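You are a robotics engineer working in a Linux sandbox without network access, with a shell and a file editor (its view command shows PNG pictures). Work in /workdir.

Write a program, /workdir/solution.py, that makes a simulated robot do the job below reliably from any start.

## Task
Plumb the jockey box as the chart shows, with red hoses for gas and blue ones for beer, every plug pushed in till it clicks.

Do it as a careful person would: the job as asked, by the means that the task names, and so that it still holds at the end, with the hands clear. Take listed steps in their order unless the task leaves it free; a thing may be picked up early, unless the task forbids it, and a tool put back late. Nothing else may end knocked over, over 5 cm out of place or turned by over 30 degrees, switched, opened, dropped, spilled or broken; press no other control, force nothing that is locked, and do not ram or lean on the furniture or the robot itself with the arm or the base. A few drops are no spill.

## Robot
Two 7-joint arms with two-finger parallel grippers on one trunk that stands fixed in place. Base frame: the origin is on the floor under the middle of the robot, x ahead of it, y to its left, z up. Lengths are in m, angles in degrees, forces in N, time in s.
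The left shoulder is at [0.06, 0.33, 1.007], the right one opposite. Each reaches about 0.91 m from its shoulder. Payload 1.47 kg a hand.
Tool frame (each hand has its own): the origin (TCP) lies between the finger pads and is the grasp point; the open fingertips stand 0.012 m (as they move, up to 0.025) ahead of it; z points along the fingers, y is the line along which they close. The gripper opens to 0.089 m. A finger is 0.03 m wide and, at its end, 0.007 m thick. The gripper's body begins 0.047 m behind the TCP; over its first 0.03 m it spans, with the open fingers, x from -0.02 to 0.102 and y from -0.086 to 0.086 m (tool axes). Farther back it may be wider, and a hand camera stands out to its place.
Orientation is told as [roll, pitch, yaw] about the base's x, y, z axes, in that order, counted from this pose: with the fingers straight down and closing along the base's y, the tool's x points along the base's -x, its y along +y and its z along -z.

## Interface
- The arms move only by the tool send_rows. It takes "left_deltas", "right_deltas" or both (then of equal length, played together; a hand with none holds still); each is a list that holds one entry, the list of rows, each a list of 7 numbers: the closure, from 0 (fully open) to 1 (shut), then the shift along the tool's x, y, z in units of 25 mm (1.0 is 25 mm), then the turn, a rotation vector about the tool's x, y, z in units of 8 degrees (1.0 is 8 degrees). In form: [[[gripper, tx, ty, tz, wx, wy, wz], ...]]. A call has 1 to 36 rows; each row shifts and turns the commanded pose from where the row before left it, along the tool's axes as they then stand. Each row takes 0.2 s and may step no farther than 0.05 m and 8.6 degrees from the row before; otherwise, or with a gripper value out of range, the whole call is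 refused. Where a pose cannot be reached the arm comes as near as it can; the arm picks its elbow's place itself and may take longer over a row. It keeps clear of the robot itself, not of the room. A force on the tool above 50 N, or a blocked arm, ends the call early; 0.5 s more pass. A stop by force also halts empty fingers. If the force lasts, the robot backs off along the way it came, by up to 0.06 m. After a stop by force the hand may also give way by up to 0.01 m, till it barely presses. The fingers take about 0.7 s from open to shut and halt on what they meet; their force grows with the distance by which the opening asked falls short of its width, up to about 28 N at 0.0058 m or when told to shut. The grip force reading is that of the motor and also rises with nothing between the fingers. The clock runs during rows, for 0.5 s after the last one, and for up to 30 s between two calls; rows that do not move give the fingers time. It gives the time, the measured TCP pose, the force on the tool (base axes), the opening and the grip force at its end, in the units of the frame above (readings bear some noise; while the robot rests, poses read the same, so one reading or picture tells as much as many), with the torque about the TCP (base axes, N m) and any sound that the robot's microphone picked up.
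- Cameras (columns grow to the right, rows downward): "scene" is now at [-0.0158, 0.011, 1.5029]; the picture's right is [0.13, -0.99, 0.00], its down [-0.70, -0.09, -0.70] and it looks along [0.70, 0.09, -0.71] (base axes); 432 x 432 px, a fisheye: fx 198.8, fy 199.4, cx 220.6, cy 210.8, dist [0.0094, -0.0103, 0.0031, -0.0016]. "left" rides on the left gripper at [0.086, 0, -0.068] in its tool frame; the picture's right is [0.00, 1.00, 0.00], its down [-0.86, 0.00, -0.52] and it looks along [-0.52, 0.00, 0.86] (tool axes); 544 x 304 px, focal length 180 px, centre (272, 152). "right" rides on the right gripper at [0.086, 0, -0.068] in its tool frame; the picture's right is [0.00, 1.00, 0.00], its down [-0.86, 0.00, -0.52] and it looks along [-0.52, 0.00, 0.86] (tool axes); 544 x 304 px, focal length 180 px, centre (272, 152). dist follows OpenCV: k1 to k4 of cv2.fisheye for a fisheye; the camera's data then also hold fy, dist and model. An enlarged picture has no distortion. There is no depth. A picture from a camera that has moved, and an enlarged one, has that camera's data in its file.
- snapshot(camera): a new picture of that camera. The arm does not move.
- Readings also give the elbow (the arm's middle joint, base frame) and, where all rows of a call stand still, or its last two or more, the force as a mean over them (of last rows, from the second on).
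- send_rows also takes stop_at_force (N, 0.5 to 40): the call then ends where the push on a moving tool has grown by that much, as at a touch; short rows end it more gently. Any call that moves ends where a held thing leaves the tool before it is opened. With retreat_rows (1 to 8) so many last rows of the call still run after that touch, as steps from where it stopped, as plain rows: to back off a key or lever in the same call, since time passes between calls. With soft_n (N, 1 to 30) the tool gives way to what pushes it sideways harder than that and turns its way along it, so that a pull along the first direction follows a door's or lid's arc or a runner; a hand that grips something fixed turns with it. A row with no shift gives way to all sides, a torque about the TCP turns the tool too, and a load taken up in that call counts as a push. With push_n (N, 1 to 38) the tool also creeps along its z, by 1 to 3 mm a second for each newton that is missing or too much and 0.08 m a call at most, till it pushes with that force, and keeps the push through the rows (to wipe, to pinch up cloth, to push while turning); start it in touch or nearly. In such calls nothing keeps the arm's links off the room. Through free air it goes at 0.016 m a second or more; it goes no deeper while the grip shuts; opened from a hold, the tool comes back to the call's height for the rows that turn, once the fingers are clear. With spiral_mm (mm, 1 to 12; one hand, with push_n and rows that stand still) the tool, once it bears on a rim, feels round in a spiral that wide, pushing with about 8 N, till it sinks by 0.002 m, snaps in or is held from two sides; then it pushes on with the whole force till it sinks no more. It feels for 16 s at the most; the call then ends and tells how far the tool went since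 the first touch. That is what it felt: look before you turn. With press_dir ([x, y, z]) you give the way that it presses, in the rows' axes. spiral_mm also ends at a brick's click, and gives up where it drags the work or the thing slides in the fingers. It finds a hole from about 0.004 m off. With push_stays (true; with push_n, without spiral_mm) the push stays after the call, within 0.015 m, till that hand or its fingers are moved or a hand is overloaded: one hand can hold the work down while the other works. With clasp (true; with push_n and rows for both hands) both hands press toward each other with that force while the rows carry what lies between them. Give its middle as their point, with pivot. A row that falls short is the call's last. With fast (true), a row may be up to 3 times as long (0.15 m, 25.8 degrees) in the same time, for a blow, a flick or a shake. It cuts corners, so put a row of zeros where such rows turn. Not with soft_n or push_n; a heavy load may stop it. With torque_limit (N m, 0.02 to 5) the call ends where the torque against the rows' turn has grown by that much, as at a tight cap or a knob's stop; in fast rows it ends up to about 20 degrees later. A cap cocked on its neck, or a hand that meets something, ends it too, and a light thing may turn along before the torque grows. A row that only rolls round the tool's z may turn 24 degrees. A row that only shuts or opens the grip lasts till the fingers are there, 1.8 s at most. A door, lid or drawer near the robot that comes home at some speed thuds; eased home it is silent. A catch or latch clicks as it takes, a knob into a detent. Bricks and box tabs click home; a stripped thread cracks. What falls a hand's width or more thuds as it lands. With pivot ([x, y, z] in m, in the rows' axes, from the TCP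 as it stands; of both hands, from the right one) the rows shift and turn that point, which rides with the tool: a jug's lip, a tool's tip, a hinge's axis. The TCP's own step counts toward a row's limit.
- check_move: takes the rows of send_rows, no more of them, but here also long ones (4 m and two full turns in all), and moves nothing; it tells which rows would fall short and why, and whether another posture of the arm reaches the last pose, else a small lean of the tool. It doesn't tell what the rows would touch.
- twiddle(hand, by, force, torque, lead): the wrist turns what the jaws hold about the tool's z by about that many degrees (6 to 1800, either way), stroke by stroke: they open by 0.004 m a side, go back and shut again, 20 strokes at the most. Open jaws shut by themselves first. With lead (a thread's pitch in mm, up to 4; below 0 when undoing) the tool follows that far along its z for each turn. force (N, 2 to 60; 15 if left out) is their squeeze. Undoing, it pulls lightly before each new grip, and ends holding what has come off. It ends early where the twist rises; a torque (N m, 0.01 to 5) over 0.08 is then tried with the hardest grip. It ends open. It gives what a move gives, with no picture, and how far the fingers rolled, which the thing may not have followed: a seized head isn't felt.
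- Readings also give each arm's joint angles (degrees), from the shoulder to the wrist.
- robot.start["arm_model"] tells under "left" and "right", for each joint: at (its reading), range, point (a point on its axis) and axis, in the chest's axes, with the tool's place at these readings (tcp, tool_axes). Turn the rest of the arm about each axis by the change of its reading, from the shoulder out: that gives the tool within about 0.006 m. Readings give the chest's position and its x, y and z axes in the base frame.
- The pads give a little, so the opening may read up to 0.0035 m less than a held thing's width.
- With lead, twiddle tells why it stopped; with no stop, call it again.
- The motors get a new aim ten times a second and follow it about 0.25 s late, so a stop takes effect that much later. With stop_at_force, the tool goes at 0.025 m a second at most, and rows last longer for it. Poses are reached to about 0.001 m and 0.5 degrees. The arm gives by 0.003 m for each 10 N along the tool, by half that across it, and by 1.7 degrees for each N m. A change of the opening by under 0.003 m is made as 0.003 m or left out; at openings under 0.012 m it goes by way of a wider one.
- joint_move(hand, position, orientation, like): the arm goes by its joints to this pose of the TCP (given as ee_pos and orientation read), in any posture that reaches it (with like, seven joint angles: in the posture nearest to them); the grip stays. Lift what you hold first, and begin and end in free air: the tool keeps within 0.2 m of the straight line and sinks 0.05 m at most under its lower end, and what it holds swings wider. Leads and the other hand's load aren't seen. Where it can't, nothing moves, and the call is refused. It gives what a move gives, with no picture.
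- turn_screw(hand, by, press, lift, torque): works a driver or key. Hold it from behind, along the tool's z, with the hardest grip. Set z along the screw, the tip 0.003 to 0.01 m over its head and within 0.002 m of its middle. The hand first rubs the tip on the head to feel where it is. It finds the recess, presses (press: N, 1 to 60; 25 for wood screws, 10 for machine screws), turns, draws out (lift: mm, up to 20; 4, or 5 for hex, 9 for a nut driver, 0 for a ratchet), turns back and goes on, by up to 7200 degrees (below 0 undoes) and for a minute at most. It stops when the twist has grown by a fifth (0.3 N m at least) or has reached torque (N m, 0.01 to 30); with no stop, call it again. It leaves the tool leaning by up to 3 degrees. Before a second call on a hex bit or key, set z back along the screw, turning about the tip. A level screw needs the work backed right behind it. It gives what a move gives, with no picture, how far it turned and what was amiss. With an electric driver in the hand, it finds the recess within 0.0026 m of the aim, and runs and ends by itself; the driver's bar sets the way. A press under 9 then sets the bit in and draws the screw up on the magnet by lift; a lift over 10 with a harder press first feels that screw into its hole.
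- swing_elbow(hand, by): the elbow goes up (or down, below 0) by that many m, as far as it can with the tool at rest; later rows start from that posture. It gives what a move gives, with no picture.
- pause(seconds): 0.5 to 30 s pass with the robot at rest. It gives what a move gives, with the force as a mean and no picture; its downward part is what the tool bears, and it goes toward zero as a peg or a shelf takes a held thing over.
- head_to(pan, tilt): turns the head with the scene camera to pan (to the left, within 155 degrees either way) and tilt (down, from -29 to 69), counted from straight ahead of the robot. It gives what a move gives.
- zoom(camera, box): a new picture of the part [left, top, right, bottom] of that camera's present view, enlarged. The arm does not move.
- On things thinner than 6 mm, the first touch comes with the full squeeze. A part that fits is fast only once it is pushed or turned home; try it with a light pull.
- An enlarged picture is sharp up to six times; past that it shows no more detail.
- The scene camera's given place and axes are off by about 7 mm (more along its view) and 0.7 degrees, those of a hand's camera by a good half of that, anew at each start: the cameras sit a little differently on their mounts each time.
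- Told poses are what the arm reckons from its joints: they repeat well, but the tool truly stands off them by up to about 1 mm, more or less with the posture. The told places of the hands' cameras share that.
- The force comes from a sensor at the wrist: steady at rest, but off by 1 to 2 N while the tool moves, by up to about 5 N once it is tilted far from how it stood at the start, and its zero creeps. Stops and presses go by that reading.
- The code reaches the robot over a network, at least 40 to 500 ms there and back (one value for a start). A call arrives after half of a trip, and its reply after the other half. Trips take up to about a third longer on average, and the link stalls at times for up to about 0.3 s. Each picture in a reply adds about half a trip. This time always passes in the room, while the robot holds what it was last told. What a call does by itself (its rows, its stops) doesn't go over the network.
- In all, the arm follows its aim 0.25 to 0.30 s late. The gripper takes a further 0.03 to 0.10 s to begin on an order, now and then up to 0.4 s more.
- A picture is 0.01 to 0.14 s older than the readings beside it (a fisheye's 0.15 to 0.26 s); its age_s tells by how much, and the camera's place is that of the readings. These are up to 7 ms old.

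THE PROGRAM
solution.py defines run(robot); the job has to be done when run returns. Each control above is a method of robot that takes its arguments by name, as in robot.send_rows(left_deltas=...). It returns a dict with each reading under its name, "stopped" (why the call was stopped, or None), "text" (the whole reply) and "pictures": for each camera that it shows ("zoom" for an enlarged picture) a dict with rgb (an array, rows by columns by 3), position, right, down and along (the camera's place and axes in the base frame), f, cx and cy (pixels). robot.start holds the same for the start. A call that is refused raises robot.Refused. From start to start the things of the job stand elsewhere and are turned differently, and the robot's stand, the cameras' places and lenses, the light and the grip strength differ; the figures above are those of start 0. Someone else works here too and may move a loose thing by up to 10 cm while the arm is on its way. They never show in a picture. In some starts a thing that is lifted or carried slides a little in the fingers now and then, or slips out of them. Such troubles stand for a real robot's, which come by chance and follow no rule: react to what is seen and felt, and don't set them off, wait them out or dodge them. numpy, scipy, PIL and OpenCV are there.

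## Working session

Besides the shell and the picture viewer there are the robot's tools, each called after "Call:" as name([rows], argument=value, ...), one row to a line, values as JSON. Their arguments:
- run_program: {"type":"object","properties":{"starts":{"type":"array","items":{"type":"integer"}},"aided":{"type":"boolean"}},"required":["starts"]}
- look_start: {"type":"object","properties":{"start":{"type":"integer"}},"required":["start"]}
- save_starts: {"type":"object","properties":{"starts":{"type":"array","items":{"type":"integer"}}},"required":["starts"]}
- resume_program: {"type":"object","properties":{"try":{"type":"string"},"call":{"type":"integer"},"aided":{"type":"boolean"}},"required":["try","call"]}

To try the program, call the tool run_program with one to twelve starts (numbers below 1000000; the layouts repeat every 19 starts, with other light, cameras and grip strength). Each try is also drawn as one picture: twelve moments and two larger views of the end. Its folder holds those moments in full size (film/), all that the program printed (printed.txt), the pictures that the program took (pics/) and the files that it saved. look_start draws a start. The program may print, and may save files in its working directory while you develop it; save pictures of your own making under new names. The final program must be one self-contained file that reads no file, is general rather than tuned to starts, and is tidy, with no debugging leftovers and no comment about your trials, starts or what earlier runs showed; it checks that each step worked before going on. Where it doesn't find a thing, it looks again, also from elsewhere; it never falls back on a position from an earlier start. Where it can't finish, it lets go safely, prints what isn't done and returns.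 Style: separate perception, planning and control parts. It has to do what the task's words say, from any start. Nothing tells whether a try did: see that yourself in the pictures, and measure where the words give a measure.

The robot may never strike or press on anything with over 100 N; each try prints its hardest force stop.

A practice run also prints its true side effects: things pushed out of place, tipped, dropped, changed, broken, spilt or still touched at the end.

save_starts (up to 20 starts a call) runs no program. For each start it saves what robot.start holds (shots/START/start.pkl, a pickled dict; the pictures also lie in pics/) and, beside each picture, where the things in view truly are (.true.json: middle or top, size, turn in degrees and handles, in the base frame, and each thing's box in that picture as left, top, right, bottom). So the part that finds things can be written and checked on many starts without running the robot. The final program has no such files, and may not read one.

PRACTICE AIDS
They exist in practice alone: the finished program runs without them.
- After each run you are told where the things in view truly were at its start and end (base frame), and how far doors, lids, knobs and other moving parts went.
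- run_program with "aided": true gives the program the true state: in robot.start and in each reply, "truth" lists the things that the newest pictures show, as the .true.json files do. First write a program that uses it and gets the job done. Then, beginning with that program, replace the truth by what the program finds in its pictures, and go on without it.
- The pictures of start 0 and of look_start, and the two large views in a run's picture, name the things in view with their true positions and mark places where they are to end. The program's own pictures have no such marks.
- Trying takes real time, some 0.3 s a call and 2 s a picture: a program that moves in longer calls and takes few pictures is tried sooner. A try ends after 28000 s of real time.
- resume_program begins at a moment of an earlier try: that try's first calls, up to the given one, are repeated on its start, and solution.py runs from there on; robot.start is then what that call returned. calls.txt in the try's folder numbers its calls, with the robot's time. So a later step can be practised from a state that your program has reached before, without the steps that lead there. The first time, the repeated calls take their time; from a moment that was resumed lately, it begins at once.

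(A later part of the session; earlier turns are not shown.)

```bash
cd /workdir && cat src/5_plans.py src/6_control.py
```

```text
# ---- What to do next -----------------------------------------------------------------

CRUISE_HEIGHT = 0.32
HOVER_HEIGHT = 0.05
LOOK_GAP = 0.04
TAUT = 0.57
PLUG_OPENINGS = (0.032, 0.027, 0.023)
HOSE_OPENINGS = (0.026, 0.018)


@dataclass
class Grasp:
    """A way to take a plug, or (with no plug) to take its hose `behind` the plug."""
    hand: str
    colour: str
    pose: np.ndarray
    opening: float
    plug: Plug = None
    behind: float = 0.0
    cost: float = 0.0

    @property
    def hover(self):
        return moved(self.pose, HOVER_HEIGHT * UP)

    @property
    def grip(self):
        return Grip.at(self.pose, fingertip_drop(self.pose, self.opening))


@dataclass
class Plan:
    """Go in along `approach`, take hold, and carry to a socket or to a place on the table."""
    grasp: Grasp
    approach: list
    carry: list
    socket: Socket = None

    @property
    def waypoints(self):
        end = [self.grasp.grip.pose_before(self.socket, self.carry[-1], -STEM_END - 0.012)] if self.socket else []
        return self.approach + [self.grasp.pose] + self.carry + end


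def stretch(point, hand):
    """How far a point lies from this hand's shoulder, seen from above."""
    return np.linalg.norm(np.asarray(point)[..., :2] - [0.06, 0.33 * SIDE[hand]], axis=-1)


def yaws_for(direction, hand):
    """The yaws with this bearing that the hand's wrist may be able to take."""
    yaws = direction + 2 * np.pi * np.array([-1, 0, 1])
    return [yaw for yaw in yaws if -80 < SIDE[hand] * np.degrees(yaw) < 320]


def aloft(pose, hand, bench):
    """The pose above this one from which the hand travels, drawn in where the arm is short."""
    shoulder = np.array([0.06, 0.33 * SIDE[hand]])
    reach = np.clip(stretch(pose, hand), 0.26, 0.55)
    return pose_at(np.r_[shoulder + reach * unit(pose[:2] - shoulder), bench.table + CRUISE_HEIGHT], pose[3], -0.15)


def approach_to(grasp, bench):
    """A way from the waiting place to just over a grasp, or None if the hand has no room there."""
    if way_is_clear([grasp.hover, grasp.pose], bench, 0.004):
        for back in (0.0, 0.05, 0.1):
            top = moved(aloft(grasp.pose, grasp.hand, bench), [-back, 0, 0])
            way = [top, moved(grasp.hover, [-back / 3, 0, 0.04]), grasp.hover]
            if way_is_clear([park_pose(grasp.hand)] + way, bench, 0.004):
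                return way
    return None


def opening_for(room, openings):
    """The widest of these openings that keeps the fingers off what lies `room` from the middle."""
    return next((opening for opening in openings if opening / 2 + 0.008 < room), None)


def clutter_round(plug, survey):
    """All that lies on the table but the plug itself."""
    offset = survey.clutter - plug.face
    along, across = offset @ plug.axis, offset @ np.cross(UP, plug.axis)
    own = (np.abs(across) < 0.016) & (along > BODY_END - 0.012) & (along < 0.012)
    others = [other.at(run) for other in survey.plugs if other is not plug for run in np.arange(BODY_END, STEM_END, 0.003)]
    paths = [hose.path for hose in survey.hoses if hose is not survey.hose_of(plug)]
    return np.vstack([survey.clutter[~own], np.reshape(others, (-1, 3))] + paths)


def plug_grasps(plug, lean, survey, bench):
    """The ways to take a plug straight from the table."""
    if not isinstance(plug, Plug) or bench.inside(plug.at(HOLD_DISTANCE)) < 0.012:
        return []
    point = plug.at(HOLD_DISTANCE)
    opening = opening_for(finger_room(point, plug.axis, clutter_round(plug, survey), 0.0), PLUG_OPENINGS)
    if opening is None:
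        return []
    ways = [(0.0, opening)] + [(roll, min(opening, 0.027)) for roll in (-0.16, 0.16) if lean < LEANS["box"]]
    return [Grasp(hand, plug.colour, pose_at(point, yaw, -lean, roll), opening, plug,
                  cost=10 * (PLUG_OPENINGS[0] - opening) + abs(roll) + max(stretch(point, hand) - 0.5, 0))
            for hand in HANDS for yaw in yaws_for(bearing(plug.axis), hand) for roll, opening in ways
            if stretch(point, hand) < 0.79]


def hose_grasps(hose, end, survey, bench):
    """The ways to take a hose near one end, for a plug that cannot be taken where it lies."""
    path = hose.path_from(end)
    run = arc_lengths(path)
    unseen = 0.0 if end is not None else max(HOSE_LENGTH - run[-1], 0)
    others = np.vstack([survey.clutter[cKDTree(path[:, :2]).query(survey.clutter[:, :2])[0] > 0.008]]
                       + [other.path for other in survey.hoses if other is not hose])
    grasps = []
    for distance in np.arange(0.025, min(run[-1], HOSE_LENGTH - unseen - 0.17) - 0.02, 0.015):
        ahead, point, back = (path[np.searchsorted(run, distance + shift)] for shift in (-0.015, 0, 0.015))
        axis = heading(bearing(ahead - back))
        opening = opening_for(finger_room(point, axis, others, 0.0), HOSE_OPENINGS)
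        if opening is None or bench.inside(point) < 0.02:
            continue
        behind = distance + unseen + HOLD_DISTANCE - FERRULE_END
        grasps += [Grasp(hand, hose.colour, pose_at(point, yaw), opening, None, behind,
                         0.2 + 2 * behind + 5 * (HOSE_OPENINGS[0] - opening) + max(stretch(point, hand) - 0.5, 0))
                   for hand in HANDS for yaw in yaws_for(bearing(axis), hand) if 0.2 < stretch(point, hand) < 0.72]
    return grasps


def lifted(grasp, rise, back):
    """The pose to which a hand rises from a grasp, drawing back along the hose and coming upright."""
    away = np.tan(grasp.pose[5]) * heading(grasp.pose[3] - np.pi / 2)
    return pose_at(grasp.pose[:3] + rise * (UP + 2 * away) - back * heading(grasp.pose[3]), *grasp.pose[3:5])


def has_room_at(socket, grip, like, bench):
    return way_is_clear([grip.pose_before(socket, like, gap) for gap in (LOOK_GAP, -STEM_END)], bench, 0.004)


def ways_to_panel(grasp, socket, bench):
    """Ways from a grasp to a socket of the regulator or the box, the plainest first."""
    first = lifted(grasp, 0.06, 0.015)
    for yaw, roll in itertools.product(yaws_for(bearing(socket.fixture.back), grasp.hand), (0, -0.25, 0.25, -0.5, 0.5)):
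        like = pose_at(socket.point, yaw, 0, roll)
        if abs(yaw - grasp.pose[3]) < np.radians(200) and has_room_at(socket, grasp.grip, like, bench):
            staged = moved(grasp.grip.pose_before(socket, like, LOOK_GAP + 0.025), 0.015 * UP)
            for share, back in ((0.5, 0.0), (0.5, 0.04), (0.2, 0.07), (0.7, 0.07), (0.2, 0.14)):
                middle = moved(first + share * (staged - first), [-back, 0, 0.01])
                yield [first, middle, staged, grasp.grip.pose_before(socket, like, LOOK_GAP)]


def ways_to_keg(grasp, socket, bench):
    """Ways from a grasp to a socket on a keg, with the hand coming from the keg's outer side."""
    first = lifted(grasp, 0.12, 0.03)
    for angle in (120, 105, 135, 90, 150, 75, 170):
        like = pose_at(socket.point, SIDE[grasp.hand] * np.radians(angle))
        if abs(like[3] - grasp.pose[3]) < np.radians(200) and has_room_at(socket, grasp.grip, like, bench):
            over = grasp.grip.pose_before(socket, like, LOOK_GAP)
            for back in (0.1, 0.17):
                middle = (first + over) / 2
                middle[0], middle[2] = min(middle[0], over[0] - back), over[2] + 0.03
                yield [first, middle, moved(over, [-0.03, 0, 0.03]), over]


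def within_hose(way, anchor):
    """Whether a hose plugged in at `anchor` stays slack along a way."""
    if not isinstance(anchor, Socket):
        return True
    spans = [np.linalg.norm(pose[:3] - anchor.at(FERRULE_END)) for pose in way]
    return max(spans) <= max(spans[0], TAUT)


def connecting_plans(tasks, survey, bench):
    """Plans that take a plug and push it into its socket, the best first."""
    options = [(cost + grasp.cost + 0.1 * abs(grasp.pose[3]) + max(stretch(socket.point, grasp.hand) - 0.55, 0), grasp, hose, socket)
               for cost, hose, end, socket in tasks for grasp in plug_grasps(end, LEANS[socket.fixture.kind], survey, bench)
               if stretch(socket.point, grasp.hand) < (0.75 if socket.on_keg else 0.81)]
    for _, grasp, hose, socket in sorted(options, key=lambda option: option[0]):
        approach = approach_to(grasp, bench)
        ways = (ways_to_keg if socket.on_keg else ways_to_panel)(grasp, socket, bench)
        ways = (way for way in ways if within_hose(way, hose.other(grasp.plug))
                and way_is_clear([grasp.pose] + way, bench, 0.004, loaded=True))
        for way in itertools.islice(ways, 3 if approach else 0):
            yield Plan(grasp, approach, way, socket)


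def taking_costs(points, yaw, socket, bench):
    """How hard it would be to take a plug that lies at these points with this yaw to a socket."""
    costs = [3 * np.maximum(stretch(points, hand) - 0.58, 0) + 3 * np.maximum(0.22 - stretch(points, hand), 0)
             + 3 * max(stretch(socket.point, hand) - 0.66, 0)
             + (not -15 < np.degrees(SIDE[hand] * yaw + 1) % 360 - np.degrees(1) < (270 if socket.on_keg else 180))
             for hand in HANDS]
    poses = np.column_stack([points, np.tile([yaw, -LEANS[socket.fixture.kind], 0], (len(points), 1))])
    return np.min(costs, axis=0) + 10 * np.maximum(0.035 - clearance(poses, bench), 0)


def resting_places(grasp, hose, end, socket, survey, bench):
    """Poses in which to lay a hose's end down so that its plug can be taken to this socket.

    A hose stays as it was laid if it was pulled there; pushed back along itself, it bulges and springs.
    """
    path, anchor = hose.path_from(end), hose.other(end)
    run = arc_lengths(path)
    grid = np.array(list(itertools.product(np.arange(0.25, 0.7, 0.025), np.arange(-0.55, 0.56, 0.025), [bench.table + BODY_RADIUS])))
    inside = np.array([bench.inside(point) for point in grid])
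    free = (distance_to_fixtures(grid, bench) > 0.06) & (inside > 0.06) & (np.linalg.norm(grid - path[0], axis=1) > 0.045)
    grid, inside = grid[free], inside[free]
    others = survey.clutter[cKDTree(path[run < grasp.behind + 0.15, :2]).query(survey.clutter[:, :2])[0] > 0.015]
    tree, places = cKDTree(np.vstack([others, [[0, 0, 0]]])[:, :2]), []
    for yaw in grasp.pose[3] + np.radians([0, -20, 20, -40, 40, -65, 65, -95, 95, -130, 130, -165, 165]):
        if not -25 < SIDE[grasp.hand] * np.degrees(yaw) < 320:
            continue
        axis = heading(yaw)
        room = np.min([tree.query((grid + along * axis)[:, :2])[0] for along in (-0.025, 0, 0.025)], axis=0)
        holds = grid - grasp.behind * axis
        travel = np.linalg.norm(holds - grasp.pose[:3], axis=1)
        roots = path[np.minimum(np.searchsorted(run, grasp.behind + 0.2 + travel), len(path) - 1)]
        slack = np.linalg.norm(grasp.pose[:3] - roots, axis=1) - np.linalg.norm(holds - roots, axis=1)
        span = np.linalg.norm(grid - path[-1], axis=1)
        costs = (0.6 * travel + 0.05 * abs(yaw - grasp.pose[3]) + 0.3 * (1 - unit(holds - roots) @ axis)
                 + (0.5 if isinstance(anchor, Socket) else 2.0) * np.maximum(slack - 0.02, 0)
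                 + 5 * np.maximum(0.04 - room, 0) + 2 * np.maximum(0.11 - inside, 0)
                 + 2 * np.maximum(stretch(holds, grasp.hand) - 0.6, 0) + taking_costs(grid, yaw, socket, bench)
                 + 10 * (isinstance(anchor, Socket) & (span > TAUT)))
        places += [(costs[i], pose_at(holds[i], yaw, grasp.pose[4])) for i in np.argsort(costs)[:4]
                   if costs[i] < 10 and bench.inside(holds[i]) > 0.02]
    return sorted(places, key=lambda place: place[0])


def shifting_plans(tasks, survey, bench):
    """Plans that move a plug to where it can be taken from, the best first."""
    options = [(cost + grasp.cost, grasp, hose, end, socket) for cost, hose, end, socket in tasks
               for grasp in plug_grasps(end, np.radians(10), survey, bench) + hose_grasps(hose, end, survey, bench)]
    for _, grasp, hose, end, socket in sorted(options, key=lambda option: option[0]):
        approach = approach_to(grasp, bench)
        if approach is None:
            continue
        rise = 0.05 + min(grasp.behind, 0.2)
        ways = ([lifted(grasp, rise, 0.015 + 0.3 * grasp.behind),
                 moved(place, rise * UP + 0.5 * grasp.behind * heading(place[3])), moved(place, 0.012 * UP)]
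                for _, place in resting_places(grasp, hose, end, socket, survey, bench))
        for way in itertools.islice((way for way in ways if way_is_clear([grasp.pose] + way, bench, 0.004, loaded=True)), 3):
            yield Plan(grasp, approach, way)


def open_tasks(survey, bench):
    """Groups of (cost, hose, end, socket) in the order in which they are best done.

    The regulator's and the box's sockets come first, while no hose hangs in the air before them.
    On each keg, the socket nearer the box is filled first, so the hand need not reach past a plug.
    """
    panel, inner, outer = [], [], []
    for hose in survey.hoses:
        anchor = next((end for end in hose.ends if isinstance(end, Socket)), None)
        if anchor is not None:
            socket = bench.keg_socket(anchor)
            mate = next(other for other in bench.sockets if other.fixture is socket.fixture and other is not socket)
            first = mate.filled or np.linalg.norm(socket.point - anchor.point) < np.linalg.norm(mate.point - anchor.point)
            (inner if first else outer).append((0.0, hose, hose.other(anchor), socket))
            continue
        for end, socket in itertools.product(hose.ends, bench.sockets):
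            if socket.colour == hose.colour and not socket.on_keg and not socket.filled:
                path = hose.path_from(end)
                cost = np.linalg.norm(path[0] - socket.point) + np.linalg.norm(path[-1] - bench.keg_socket(socket).point)
                panel.append((cost + (end is None), hose, end, socket))
    return [panel, inner, outer]


def plans(survey, bench):
    """Every plan worth trying, the best first."""
    for tasks in open_tasks(survey, bench):
        yield from connecting_plans(tasks, survey, bench)
        yield from shifting_plans(tasks, survey, bench)

# ======================================================================================
# Control
# ======================================================================================

FULL_OPENING = 0.0888
PARK_POSTURE = (40, -65, -30, 130, -30, 110, -115)


class Hand:
    """One arm with its gripper and its camera."""

    def __init__(self, robot, name):
        self.robot, self.name = robot, name
        self.reply, self.closure = robot.start, 0.0
        self.pose = park_pose(name)
        self.mount = np.zeros(6)
        self.clicks = 0

    def read(self, what):
        return np.array(self.reply[f"{self.name}_{what}"], float)

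    @property
    def tool(self):
        return self.read("ee_pos"), Rotation.from_euler("xyz", self.read("orientation"), degrees=True).as_matrix() @ FINGERS_DOWN

    @property
    def point(self):
        """The measured place of the point between the fingertips."""
        tcp, axes = self.tool
        return tcp + axes @ HOLD_POINT

    @property
    def force(self):
        return self.read("ft_force")

    @property
    def holds_plug(self):
        return 0.0135 < self.read("width") < 0.0195

    @property
    def holds_hose(self):
        return 0.002 < self.read("width") < 0.0105

    @property
    def here(self):
        """The pose last asked for, at the measured place."""
        return np.r_[self.point, self.pose[3:]]

    def rows(self, poses):
        (tcp, axes), rows = self.tool, []
        for next_tcp, next_axes in zip(*tool_of(poses)):
            shift, twist = (next_tcp - tcp) @ axes / 0.025, np.degrees(rotvec_of(axes.T @ next_axes)) / 8
            rows.append([self.closure, *shift.tolist(), *twist.tolist()])
            tcp, axes = next_tcp, next_axes
        return rows

    def send(self, rows, **options):
        self.reply = self.robot.send_rows(**{f"{self.name}_deltas": [rows]}, **options)
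        self.clicks += "snap" in self.reply["text"] or "click" in self.reply["text"]
        trace(self, options)  #DEV
        return self.reply

    def reaches(self, waypoints):
        """Whether the arm could pass through these poses from where it is."""
        poses = through(self.pose, waypoints, step=0.3, twist=0.6)
        try:
            answer = self.robot.check_move(**{f"{self.name}_deltas": [self.rows(poses)]})
        except self.robot.Refused as refusal:
            note("   refused", refusal)  #DEV
            return False
        if "every row is in reach" not in answer["text"]: note("   check", len(poses), answer["text"][:300])  #DEV
        return "every row is in reach" in answer["text"]

    def stand(self, count=1, **options):
        return self.send([[self.closure] + [0.0] * 6] * count, **options)

    def move(self, *waypoints, step=0.035, **options):
        """Go through these poses; True if nothing stopped the hand on its way."""
        poses = through(self.here, waypoints, step=step)
        for first in range(0, len(poses), 36):
            part = poses[first:first + 36]
            self.send(self.rows(part), **options)
            tcp, axes = self.tool
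            tcps, all_axes = tool_of(part)
            away = np.linalg.norm(tcps - tcp, axis=1) + 0.1 * np.linalg.norm(all_axes - axes, axis=(1, 2))
            self.pose = part[away.argmin()]
            if self.reply["stopped"] or away[-1] > 0.02:
                return False
        self.pose = poses[-1]
        return True

    def nudge(self, shift, twist=np.zeros(3)):
        """Shift and turn the hand's aim a little, whatever it presses on."""
        axes = self.tool[1]
        self.send([[self.closure, *(shift @ axes / 0.025).tolist(), *(np.degrees(twist @ axes) / 8).tolist()]])

    def go(self, *waypoints, **options):
        if not self.move(*waypoints, **options):
            raise Trouble(f"the {self.name} hand was stopped on its way")

    def jaws(self, opening):
        self.closure = float(np.clip(1 - opening / FULL_OPENING, 0, 1))
        self.stand()

    def settle_in_park(self):
        """Go by the joints to the waiting posture."""
        self.pose = park_pose(self.name)
        tcp, axes = tool_of(self.pose)
        angles = Rotation.from_matrix(axes @ FINGERS_DOWN).as_euler("xyz", degrees=True)
        self.reply = self.robot.joint_move(hand=self.name, position=tcp.tolist(), orientation=angles.tolist(),
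                                           like=list(PARK_POSTURE))

    def raw_view(self, points=None, margin=0.03):
        """A picture from the hand's camera, enlarged round these points if any are given."""
        if points is None:
            return View.of(self.robot.snapshot(camera=self.name)["pictures"][self.name])
        tcp, axes = self.tool
        camera = View(None, tcp + axes @ CAMERA_PLACE, axes @ CAMERA_AXES, 180.0, np.array([272.0, 152.0]))
        pixels = camera.project(points)
        spare = margin * camera.f / np.linalg.norm(np.mean(points, 0) - camera.position)
        half = np.clip(np.max((np.ptp(pixels, axis=0) / 2 + spare) / camera.centre), 1 / 6, 1) * camera.centre
        middle = np.clip((pixels.min(0) + pixels.max(0)) / 2, half, 2 * camera.centre - half)
        box = np.round(np.r_[middle - half, middle + half]).astype(int).tolist()
        return View.of(self.robot.zoom(camera=self.name, box=box)["pictures"]["zoom"])

    def view(self, points=None, margin=0.03):
        return self.raw_view(points, margin).corrected(self.mount)


CAMERA_PLACE = np.array([0.086, 0.0, -0.068])
CAMERA_AXES = np.array([[0.0, 1.0, 0.0], [-0.855, 0.0, -0.519], [-0.519, 0.0, 0.855]]).T


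class Head:
    """The scene camera, which looks the table over in enlarged tiles."""
    TILES = [(x, y) for y in (-0.31, 0.13) for x in (-0.88, -0.44, 0, 0.44, 0.88)]

    def __init__(self, robot):
        self.robot, self.lens = robot, robot.start["pictures"]["scene"]
        self.mount = np.zeros(6)
        robot.head_to(pan=0, tilt=57)
        robot.pause(seconds=0.5)

    def pixel(self, x, y):
        """Where the fisheye shows the direction (x, y, 1) of the camera's frame."""
        lens, slope = self.lens, np.hypot(x, y) + 1e-9
        angle = np.arctan(slope)
        angle *= 1 + sum(k * angle ** (2 * i + 2) for i, k in enumerate(lens["dist"]))
        return lens["cx"] + lens["f"] * angle * x / slope, lens["cy"] + lens["fy"] * angle * y / slope

    def tile(self, x, y, half=0.23):
        box = [self.pixel(x - half, y)[0], self.pixel(x, y - half)[1],
               self.pixel(x + half, y)[0], self.pixel(x, y + half)[1]]
        return View.of(self.robot.zoom(camera="scene", box=[round(edge) for edge in box])["pictures"]["zoom"])

    def raw_views(self):
        return [self.tile(x, y) for x, y in self.TILES]
```

```bash
cd /workdir && cat src/7_job.py devtail.py mk.py ed.py sm.py svm.py
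```

```text
# ======================================================================================
# The job
# ======================================================================================

START_GAP = 0.005
HARDEST_PUSH = 25
SEARCH = 0.001 * np.array([(0, 0), (0, 1.8), (0, -1.8), (2, 0), (-2, 0), (0, 3.6), (0, -3.6),
                           (2, 2.5), (-2, 2.5), (2, -2.5), (-2, -2.5)])
ROCKING = np.array([(0, 1, 0), (0, 0, 0.6), (0, -1, 0), (0, 0, -0.6)])


class Job:
    def __init__(self, robot):
        self.hands = {name: Hand(robot, name) for name in HANDS}
        for hand in self.hands.values():
            hand.settle_in_park()
        self.head = Head(robot)
        self.bench = None
        self.misses = []

    # ---- Getting to know the bench ----

    def look_round(self):
        tiles = self.head.raw_views()
        fixtures, table = find_fixtures(table_view(tiles, 0.74))
        if sorted(fixture.kind for fixture in fixtures) != ["box", "keg", "keg", "regulator"]:
            raise Trouble("the two kegs, the regulator and the box were not all found")
        self.bench = bench = Bench(table, fixtures)
        sightings = []
        for tile in tiles:
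            rings = find_rings(tile)
            sightings += [("scene", tile, fixture, match_rings(tile, rings, fixture, [0, 1], 0.012)) for fixture in fixtures]
        for hand in self.hands.values():
            sightings += self.tour(hand)
        mounts = adjust([sighting for sighting in sightings if sighting[3] is not None], fixtures)
        self.head.mount = mounts["scene"]
        for name, hand in self.hands.items():
            hand.mount = mounts[name]
        bench.table = float(np.median([fixture.middle[2] - KINDS[fixture.kind][2] for fixture in fixtures]))
        top = table_view([tile.corrected(self.head.mount) for tile in tiles], bench.table)
        bench.colour, bench.outline = find_table(top, bench.table, fixtures)
        kegs = sorted((fixture for fixture in fixtures if fixture.kind == "keg"), key=lambda keg: greenness(top, keg))
        for keg, drink in zip(kegs, DRINKS):
            keg.drinks = (drink, drink)
        for fixture in fixtures:
            if fixture.kind != "keg":
                fixture.drinks = DRINKS if reads_cider(top, fixture, 1) > reads_cider(top, fixture, 0) else DRINKS[::-1]
        bench.sockets = [Socket(fixture, index) for fixture in fixtures for index in (0, 1)]
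        note_bench(self, sightings, mounts)  #DEV

    def tour(self, hand):
        """Show a hand's camera the nearest keg and panel from several sides."""
        sightings, side = [], SIDE[hand.name]
        keg, panel = (max((fixture for fixture in self.bench.fixtures if (fixture.kind == "keg") == is_keg),
                          key=lambda fixture: side * fixture.middle[1]) for is_keg in (True, False))
        stops = [(keg, pose_at(keg.middle + [-0.02, 0, 0.15], side * np.radians(yaw), np.radians(pitch)))
                 for yaw, pitch in ((190, 13), (100, 18), (95, 75), (135, 75))]
        for yaw, rise in ((45, 0.15), (0, 0.09)):
            yaw = bearing(panel.back) + side * np.radians(yaw)
            stops.append((panel, pose_at(panel.middle - 0.2 * heading(yaw) + rise * UP, yaw, -0.2)))
        for fixture, pose in stops:
            ways = ([pose], [aloft(pose, hand.name, self.bench), pose])
            way = next((way for way in ways if way_is_clear([hand.pose] + way, self.bench, 0.04) and hand.reaches(way)), None)
            if way is not None:
                hand.go(*way)
                view = hand.raw_view(fixture.points, 0.07)
                sightings.append((hand.name, view, fixture, match_rings(view, find_rings(view), fixture, [0, 1], 0.06)))
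        self.withdraw(hand)
        return sightings

    def look_over(self):
        bench = self.bench
        top = table_view([tile.corrected(self.head.mount) for tile in self.head.raw_views()], bench.table)
        survey = survey_table(top, bench.table, bench.colour, bench.sockets)
        note_survey(self, top, survey)  #DEV
        return survey

    # ---- Handling ----

    def withdraw(self, hand):
        way = [aloft(hand.pose, hand.name, self.bench), park_pose(hand.name)]
        if hand.reaches(way):
            hand.move(*way)
        else:
            hand.move(np.r_[way[0][:3], hand.pose[3:]])
        hand.settle_in_park()

    def choose(self, survey):
        for plan in plans(survey, self.bench):
            if sum(np.linalg.norm(plan.grasp.pose[:3] - miss) < 0.01 for miss in self.misses) < 2:
                if self.hands[plan.grasp.hand].reaches(plan.waypoints):
                    return plan
        return None

    def sight_plug(self, hand, grasp):
        """Look at a plug from close by and say how to take it."""
        bench, point = self.bench, grasp.pose[:3]
        top = close_up(hand.view([point], 0.045), point, bench)
        plugs = [plug for plug in find_plugs(top, bench.table, grasp.colour, bench.colour) if plug.score > 0.72
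                 and np.linalg.norm(plug.at(HOLD_DISTANCE) - point) < 0.015 and plug.axis @ grasp.plug.axis > 0.9]
        if not plugs:
            raise Trouble("the plug is not where it was seen")
        plug = plugs[0]
        note("   sight", round(plug.score, 2), ((plug.at(HOLD_DISTANCE) - point) * 1000).round(1), np.degrees(wrap(bearing(plug.axis) - grasp.pose[3])).round(1), finger_room(plug.at(HOLD_DISTANCE), plug.axis, clutter_of(top, bench.table), 0.0115))  #DEV
        return pose_at(plug.at(HOLD_DISTANCE), grasp.pose[3] + wrap(bearing(plug.axis) - grasp.pose[3]), *grasp.pose[4:])

    def touch_table(self, hand, pose):
        """Lower the hand at this pose till the fingertips just touch the table."""
        level = self.bench.table + fingertip_drop(pose, hand.read("width"))
        low = np.r_[pose[:2], level, pose[3:]]
        hand.go(moved(low, 0.024 * UP), stop_at_force=8)
        hand.go(moved(low, 0.0035 * UP), step=0.003, stop_at_force=4)
        rest = hand.force[2]
        for _ in range(9):
            hand.nudge(np.r_[0.5 * (low[:2] - hand.point[:2]), -0.001])
            if hand.force[2] - rest > 1.3:
                break
        note("   touch", round((hand.point[2] - level) * 1000, 1), ((hand.point - low[:3])[:2] * 1000).round(1))  #DEV
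        if abs(hand.point[2] - level) > 0.004:
            raise Trouble("the fingertips did not come down on the table")
        hand.nudge((0.0005 + 0.0003 * (hand.force[2] - rest)) * UP)

    def take(self, hand, plan):
        grasp = plan.grasp
        hand.jaws(grasp.opening)
        hand.go(plan.approach[0])
        hand.go(*plan.approach[1:], stop_at_force=8)
        pose = self.sight_plug(hand, grasp) if grasp.plug else grasp.pose
        self.touch_table(hand, pose)
        hand.jaws(0)
        if not (hand.holds_plug if grasp.plug else hand.holds_hose):
            raise Trouble("the fingers did not close on the plug or hose alone")
        return Grip.at(pose, hand.point[2] - self.bench.table)

    def line_up(self, hand, socket, grip):
        """Look at the plug in the fingers and at its socket; give the pose with the tip before the hole."""
        inward = socket.fixture.inward
        view = hand.view([hand.point, socket.point], 0.025)
        axes = hand.tool[1] @ FINGERS_DOWN @ turn([0, grip.lean, 0])
        shift, tilt, plug_fit = find_held_plug(view, socket.colour, hand.point + axes @ grip.middle, axes)
        point, ring_fit = locate_ring(view, socket.point, inward, socket.colour, 0.01)
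        note("   ring", round(ring_fit, 2), ((point - socket.point) * 1000).round(1), "plug", round(plug_fit, 2), (shift * 1000).round(1), np.degrees(tilt).round(1))  #DEV
        note_held(hand, "standoff", grip, view)  #DEV
        if ring_fit < 0.4:
            raise Trouble(f"{socket} is not where it was seen")
        grip = grip.slipped(shift, tilt)
        start = moved(grip.pose_before(socket, hand.pose, START_GAP), point - socket.point)
        if plug_fit < 0.2 or not way_is_clear([start, moved(start, (START_GAP + STEM_END) * inward)], self.bench, -0.002):
            raise Trouble("the plug has slipped in the fingers")
        return start

    def press_in(self, hand, socket, aim, rest):
        """Push on, giving way sideways and rocking the plug so that it cannot wedge, till it clicks."""
        inward, frame = socket.fixture.inward, plug_axes(aim, socket)
        clicks, first = hand.clicks, hand.point
        for count in range(22):
            force, (tcp, axes) = hand.force - rest, hand.tool
            rocking = turn(frame @ ROCKING[count % 4] * np.radians(np.clip(0.5 * (count - 3), 0, 4)))
            twist = 0.8 * rotvec_of(rocking @ tool_of(aim)[1] @ axes.T)
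            advance = np.clip(0.0007 * (min(13 + 2 * count, HARDEST_PUSH) + force @ inward), -0.003, 0.003)
            hand.nudge(advance * inward + 0.0003 * (force - inward * (force @ inward))
                       + np.cross(twist, tcp - socket.at(0.004)), twist)
            if hand.clicks > clicks or (hand.point - first) @ inward > STEM_END + 0.003:
                break
        note("   pressed", count, hand.clicks > clicks, round((hand.point - aim[:3]) @ inward * 1000 - 1000 * START_GAP, 1), ((hand.point - aim[:3]) @ frame * 1000)[1:].round(1), (hand.force - rest).round(1))  #DEV
        hand.nudge(0.0006 * (hand.force - rest))
        return hand.clicks > clicks

    def push_home(self, hand, socket, grip):
        """Feel for the hole round the place where it was seen, and press the plug in."""
        inward, rest = socket.fixture.inward, hand.force
        start = self.line_up(hand, socket, grip)
        face, presses = 0.0, 0
        for left, up in SEARCH:
            aim = moved(start, plug_axes(start, socket) @ [0, left, up])
            hand.go(moved(aim, -0.007 * inward), step=0.005, stop_at_force=8)
            hand.move(aim, step=0.004, stop_at_force=6)
            hand.move(moved(aim, (START_GAP + 0.008) * inward), step=0.0016, stop_at_force=9)
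            depth = (hand.point - aim[:3]) @ inward - START_GAP
            note("   mouth", left, up, round(depth * 1000, 1))  #DEV
            if not hand.holds_plug or presses == 3:
                break
            if depth > face + 0.0025:
                presses += 1
                if self.press_in(hand, socket, aim, rest):
                    socket.filled = True
                    return
            face = depth if depth < face or presses else face
            hand.move(moved(aim, -0.003 * inward), step=0.004, stop_at_force=15)
        hand.move(moved(start, -LOOK_GAP * inward), step=0.005, stop_at_force=15)
        raise Trouble(f"no click at {socket}")

    def put_back(self, hand, plan):
        """Carry what the hand still holds back to where it lay."""
        way = [plan.grasp.hover] + plan.carry
        nearest = int(np.argmin([np.linalg.norm(pose[:3] - hand.point) for pose in way]))
        if hand.move(*way[nearest::-1], stop_at_force=10):
            self.set_down(hand)

    def set_down(self, hand):
        low = np.r_[hand.pose[:2], self.bench.table + fingertip_drop(hand.pose, 0) + 0.002, hand.pose[3:]]
        hand.move(low, step=0.004, stop_at_force=4)

    def let_go(self, hand, opening=0.032):
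        hand.jaws(opening)
        hand.move(moved(hand.here, -0.08 * hand.tool[1][:, 2]), stop_at_force=8)

    def carry_out(self, plan):
        hand, holding = self.hands[plan.grasp.hand], False
        note_plan(plan)  #DEV
        try:
            grip = self.take(hand, plan)
            holding = True
            hand.go(*plan.carry, stop_at_force=10)
            if plan.socket:
                self.push_home(hand, plan.socket, grip)
            else:
                self.set_down(hand)
        except Trouble as trouble:
            print(f"{trouble}; trying again")
            note("TROUBLE", trouble)  #DEV
            self.misses.append(plan.grasp.pose[:3])
            if holding and hand.read("width") > 0.002:
                self.put_back(hand, plan)
        self.let_go(hand, plan.grasp.opening)
        self.withdraw(hand)

    def work(self):
        self.look_round()
        for _ in range(18):
            if all(socket.filled for socket in self.bench.sockets):
                break
            plan = self.choose(self.look_over())
            if plan is None:
                break
            self.carry_out(plan)
        self.look_over()  #DEV
        print("not done:", [str(socket) for socket in self.bench.sockets if not socket.filled])


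def run(robot):
    Job(robot).work()


# ---------------- dev only
import pickle as _pk, time as _t
_LOG=open('log.txt','w') if __name__!='sol' else None
def note(*a):
    s=' '.join(str(x) for x in a)
    if _LOG: _LOG.write(s+'\n'); _LOG.flush()
def trace(h,options):
    r=h.reply
    extra=[l for l in r['text'].split('\n') if not l.startswith(('left_','right_','chest','head pan','time_s')) and 'joints allow' not in l and l.strip()]
    n=h.name
    note(f"   t{r['time_s']} {n[0]} {h.point.round(4).tolist()} {r[n+'_orientation']} F{r[n+'_ft_force']} T{r[n+'_torque']} w{r[n+'_width']} q{np.round(r[n+'_joint angles']).astype(int).tolist()}",options or '',extra or '')
def keep(name,obj):
    if _LOG: _pk.dump(obj,open(name+'.pkl','wb'))
def plain(v): return dict(rgb=v.rgb,position=v.position,axes=v.axes,f=v.f,centre=v.centre)
def note_bench(job,sightings,mounts):
    b=job.bench
    note('table',round(b.table,4),[(s[0][0],s[2].kind[:3],s[3] is not None) for s in sightings if s[0]!='scene'])
    note({c:(np.r_[o[:3]*1000,np.degrees(o[3:])]).round(1).tolist() for c,o in mounts.items()})
    for f in b.fixtures: note('  ',f.kind,f.drinks,(f.points*1000).round(1).tolist(),round(np.linalg.norm(f.points[0]-f.points[1])*1000,1))
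_N=[0]
def note_survey(job,top,sv):
    _N[0]+=1
    def nm(e): return 'none' if e is None else (f'P({e.face[0]:.2f},{e.face[1]:.2f},{np.degrees(bearing(e.axis)):.0f},{e.score:.2f})' if isinstance(e,Plug) else f'S({e.fixture.kind[:3]},{e.drink})')
    note(f'SURVEY {_N[0]} call {getattr(job.head.robot,"_n","")}',{k:round(float(v),1) for k,v in sv.certainty.items()},[f'{h.colour[0]} {nm(h.ends[0])}-{nm(h.ends[1])} {arc_lengths(h.path)[-1]:.3f}' for h in sv.hoses])
    if not _LOG: return
    a=top.rgb[:,:,::-1].copy()
    cv2.imwrite(f'top{_N[0]:02d}.png',a)
    for h,c in zip(sv.hoses,[(0,255,255),(255,0,255),(0,255,0),(255,255,255)]):
        cv2.polylines(a,[np.round(top.project(h.path)).astype(np.int32)],False,c,2)
    for p in sv.plugs:
        u=np.round(top.project([p.at(-0.03),p.at(0.03)])).astype(int); cv2.arrowedLine(a,tuple(u[0]),tuple(u[1]),(0,0,0),2)
    cv2.imwrite(f'sv{_N[0]:02d}.jpg',a)
    b=job.bench
    keep(f'state{_N[0]:02d}',dict(top=dict(plain(top),rgb=None),table=b.table,colour=b.colour,outline=b.outline,fixtures=[(f.kind,f.points,f.drinks) for f in b.fixtures],filled=[s.filled for s in b.sockets],mounts={'scene':job.head.mount,**{n:h.mount for n,h in job.hands.items()}}))
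def note_plan(plan):
    g=plan.grasp
    note('PLAN',g.hand,g.colour,'plug' if g.plug else f'hose {g.behind:.2f}',g.pose[:3].round(3),np.degrees(g.pose[[3,5]]).round(),g.opening,'->',plan.socket or '',plan.carry[-1][:3].round(3),np.degrees(plan.carry[-1][[3,5]]).round())
def resume_hand(robot,name,yaw,pitch,closure=1.0):
    h=Hand(robot,name); h.closure=closure; h.pose=pose_at(h.point,np.radians(yaw),np.radians(pitch)); return h
_H=[0]
def note_held(hand,what,grip,v=None):
    _H[0]+=1
    v=v or hand.view([hand.point],0.03)
    keep(f'held{_H[0]:02d}',dict(view=plain(v),tool=hand.tool,lean=grip.lean,tip=grip.tip.copy(),what=what,width=hand.read('width'),hand=hand.name))
    note(f'   held{_H[0]:02d}',what,(grip.tip*1000).round(1),'call',getattr(hand.robot,'_n',''))
def load_bench(path):
    s=_pk.load(open(path,'rb'))
    b=Bench(s['table'],[Fixture(k,p,d) for k,p,d in s['fixtures']],s['colour'],s['outline'])
    b.sockets=[Socket(f,i) for f in b.fixtures for i in (0,1)]
    for k,f in zip(b.sockets,s['filled']): k.filled=f
    return b,s
import glob,sys,re
# mk.py [final|dev|<extra file>]: join the parts
mode=sys.argv[1] if len(sys.argv)>1 else 'dev'
src=''.join(open(f).read() for f in sorted(glob.glob('/workdir/src/*.py')))
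open('/workdir/sol.py','w').write(src+open('/workdir/devtail.py').read())
if mode=='final':
    src=''.join(l for l in src.splitlines(True) if '#DEV' not in l)
    open('/workdir/solution.py','w').write(src.rstrip()+'\n')
elif mode!='lib':
    extra=open('/workdir/devtail.py').read()
    if mode!='dev': extra+=open(mode).read()
    open('/workdir/solution.py','w').write(src+extra)
def sub(f,a,b,n=1):
    s=open(f).read(); assert s.count(a)==n,(f,a,s.count(a)); open(f,'w').write(s.replace(a,b))
def cut(f,a,z,b):
    s=open(f).read(); i=s.index(a); j=s.index(z,i) if z else len(s); open(f,'w').write(s[:i]+b+s[j:])
H,P,O,B,M,L,C,J=['/workdir/src/'+n for n in ('0_head.py','1_perception.py','2_hoses.py','3_bench.py','4_model.py','5_plans.py','6_control.py','7_job.py')]
import sys,re,glob
# short summary of logs
for d in sys.argv[1:]:
    d=sorted(glob.glob(f'/workdir/runs/*_start{d}'))[-1]
    print('==',d[-14:]); out=''
    for l in open(d+'/log.txt'):
        l=l.rstrip()
        if l.startswith('SURVEY'):
            m=re.match(r'SURVEY (\d+) call (\d*) (\{.*?\})',l); c=list(eval(m[3].replace('inf','999')).values())
            out+=f'\n S{m[1]}@{m[2]} c{c[0]:.0f},{c[1]:.0f}'+(' NONE' if 'none' in l else '')
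        elif l.startswith('PLAN'):
            l=l.replace(' socket of the','').replace('the ',''); l=re.sub(r'\s+',' ',l).replace('[ ','[').replace(' ]',']')
            l=re.sub(r'(\d\.\d\d)\d',r'\1',l); l=re.sub(r' 0\.\d+\] \[',' / ',l)
            out+=' '+l[5:]
        elif l.startswith('   mouth'): out+=' m'+l.split()[-1]
        elif l.startswith('   pressed'): out+=' P'+' '.join(l.split()[1:4]).replace('True','+').replace('False','-')+re.sub(r'\s+',' ',re.findall(r'\[.*?\]',l)[0])
        elif l.startswith('   ring'):
            t=l.split('plug')[1]; out+=' r'+l.split()[1]+' h'+re.sub(r'\s+',' ',t).strip()
        elif l.startswith('   check'): out+=' x'
        elif not l.startswith(('   ','table','{')): out+=' !!'+l[:150]
    print(out)
import sys,glob,cv2,numpy as np
d=sorted(glob.glob(f'/workdir/runs/*_start{sys.argv[1]}'))[-1] if sys.argv[1].isdigit() else sys.argv[1]
ks=[int(k) for k in sys.argv[2:]] or range(1,len(glob.glob(d+'/sv*.jpg'))+1)
cols=2 if len(ks)<=4 else 3 if len(ks)<=12 else 4
W=1680//cols; ims=[]
for k in ks:
    a=cv2.imread(f'{d}/sv{k:02d}.jpg')[120:900,150:1550]
    a=cv2.resize(a,(W,int(W*780/1400)),interpolation=cv2.INTER_AREA); cv2.putText(a,str(k),(5,25),0,0.8,(0,255,255),2); ims.append(a)
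while len(ims)%cols: ims.append(ims[0]*0)
cv2.imwrite('/workdir/v/sv.png',np.vstack([np.hstack(ims[i:i+cols]) for i in range(0,len(ims),cols)]))
```

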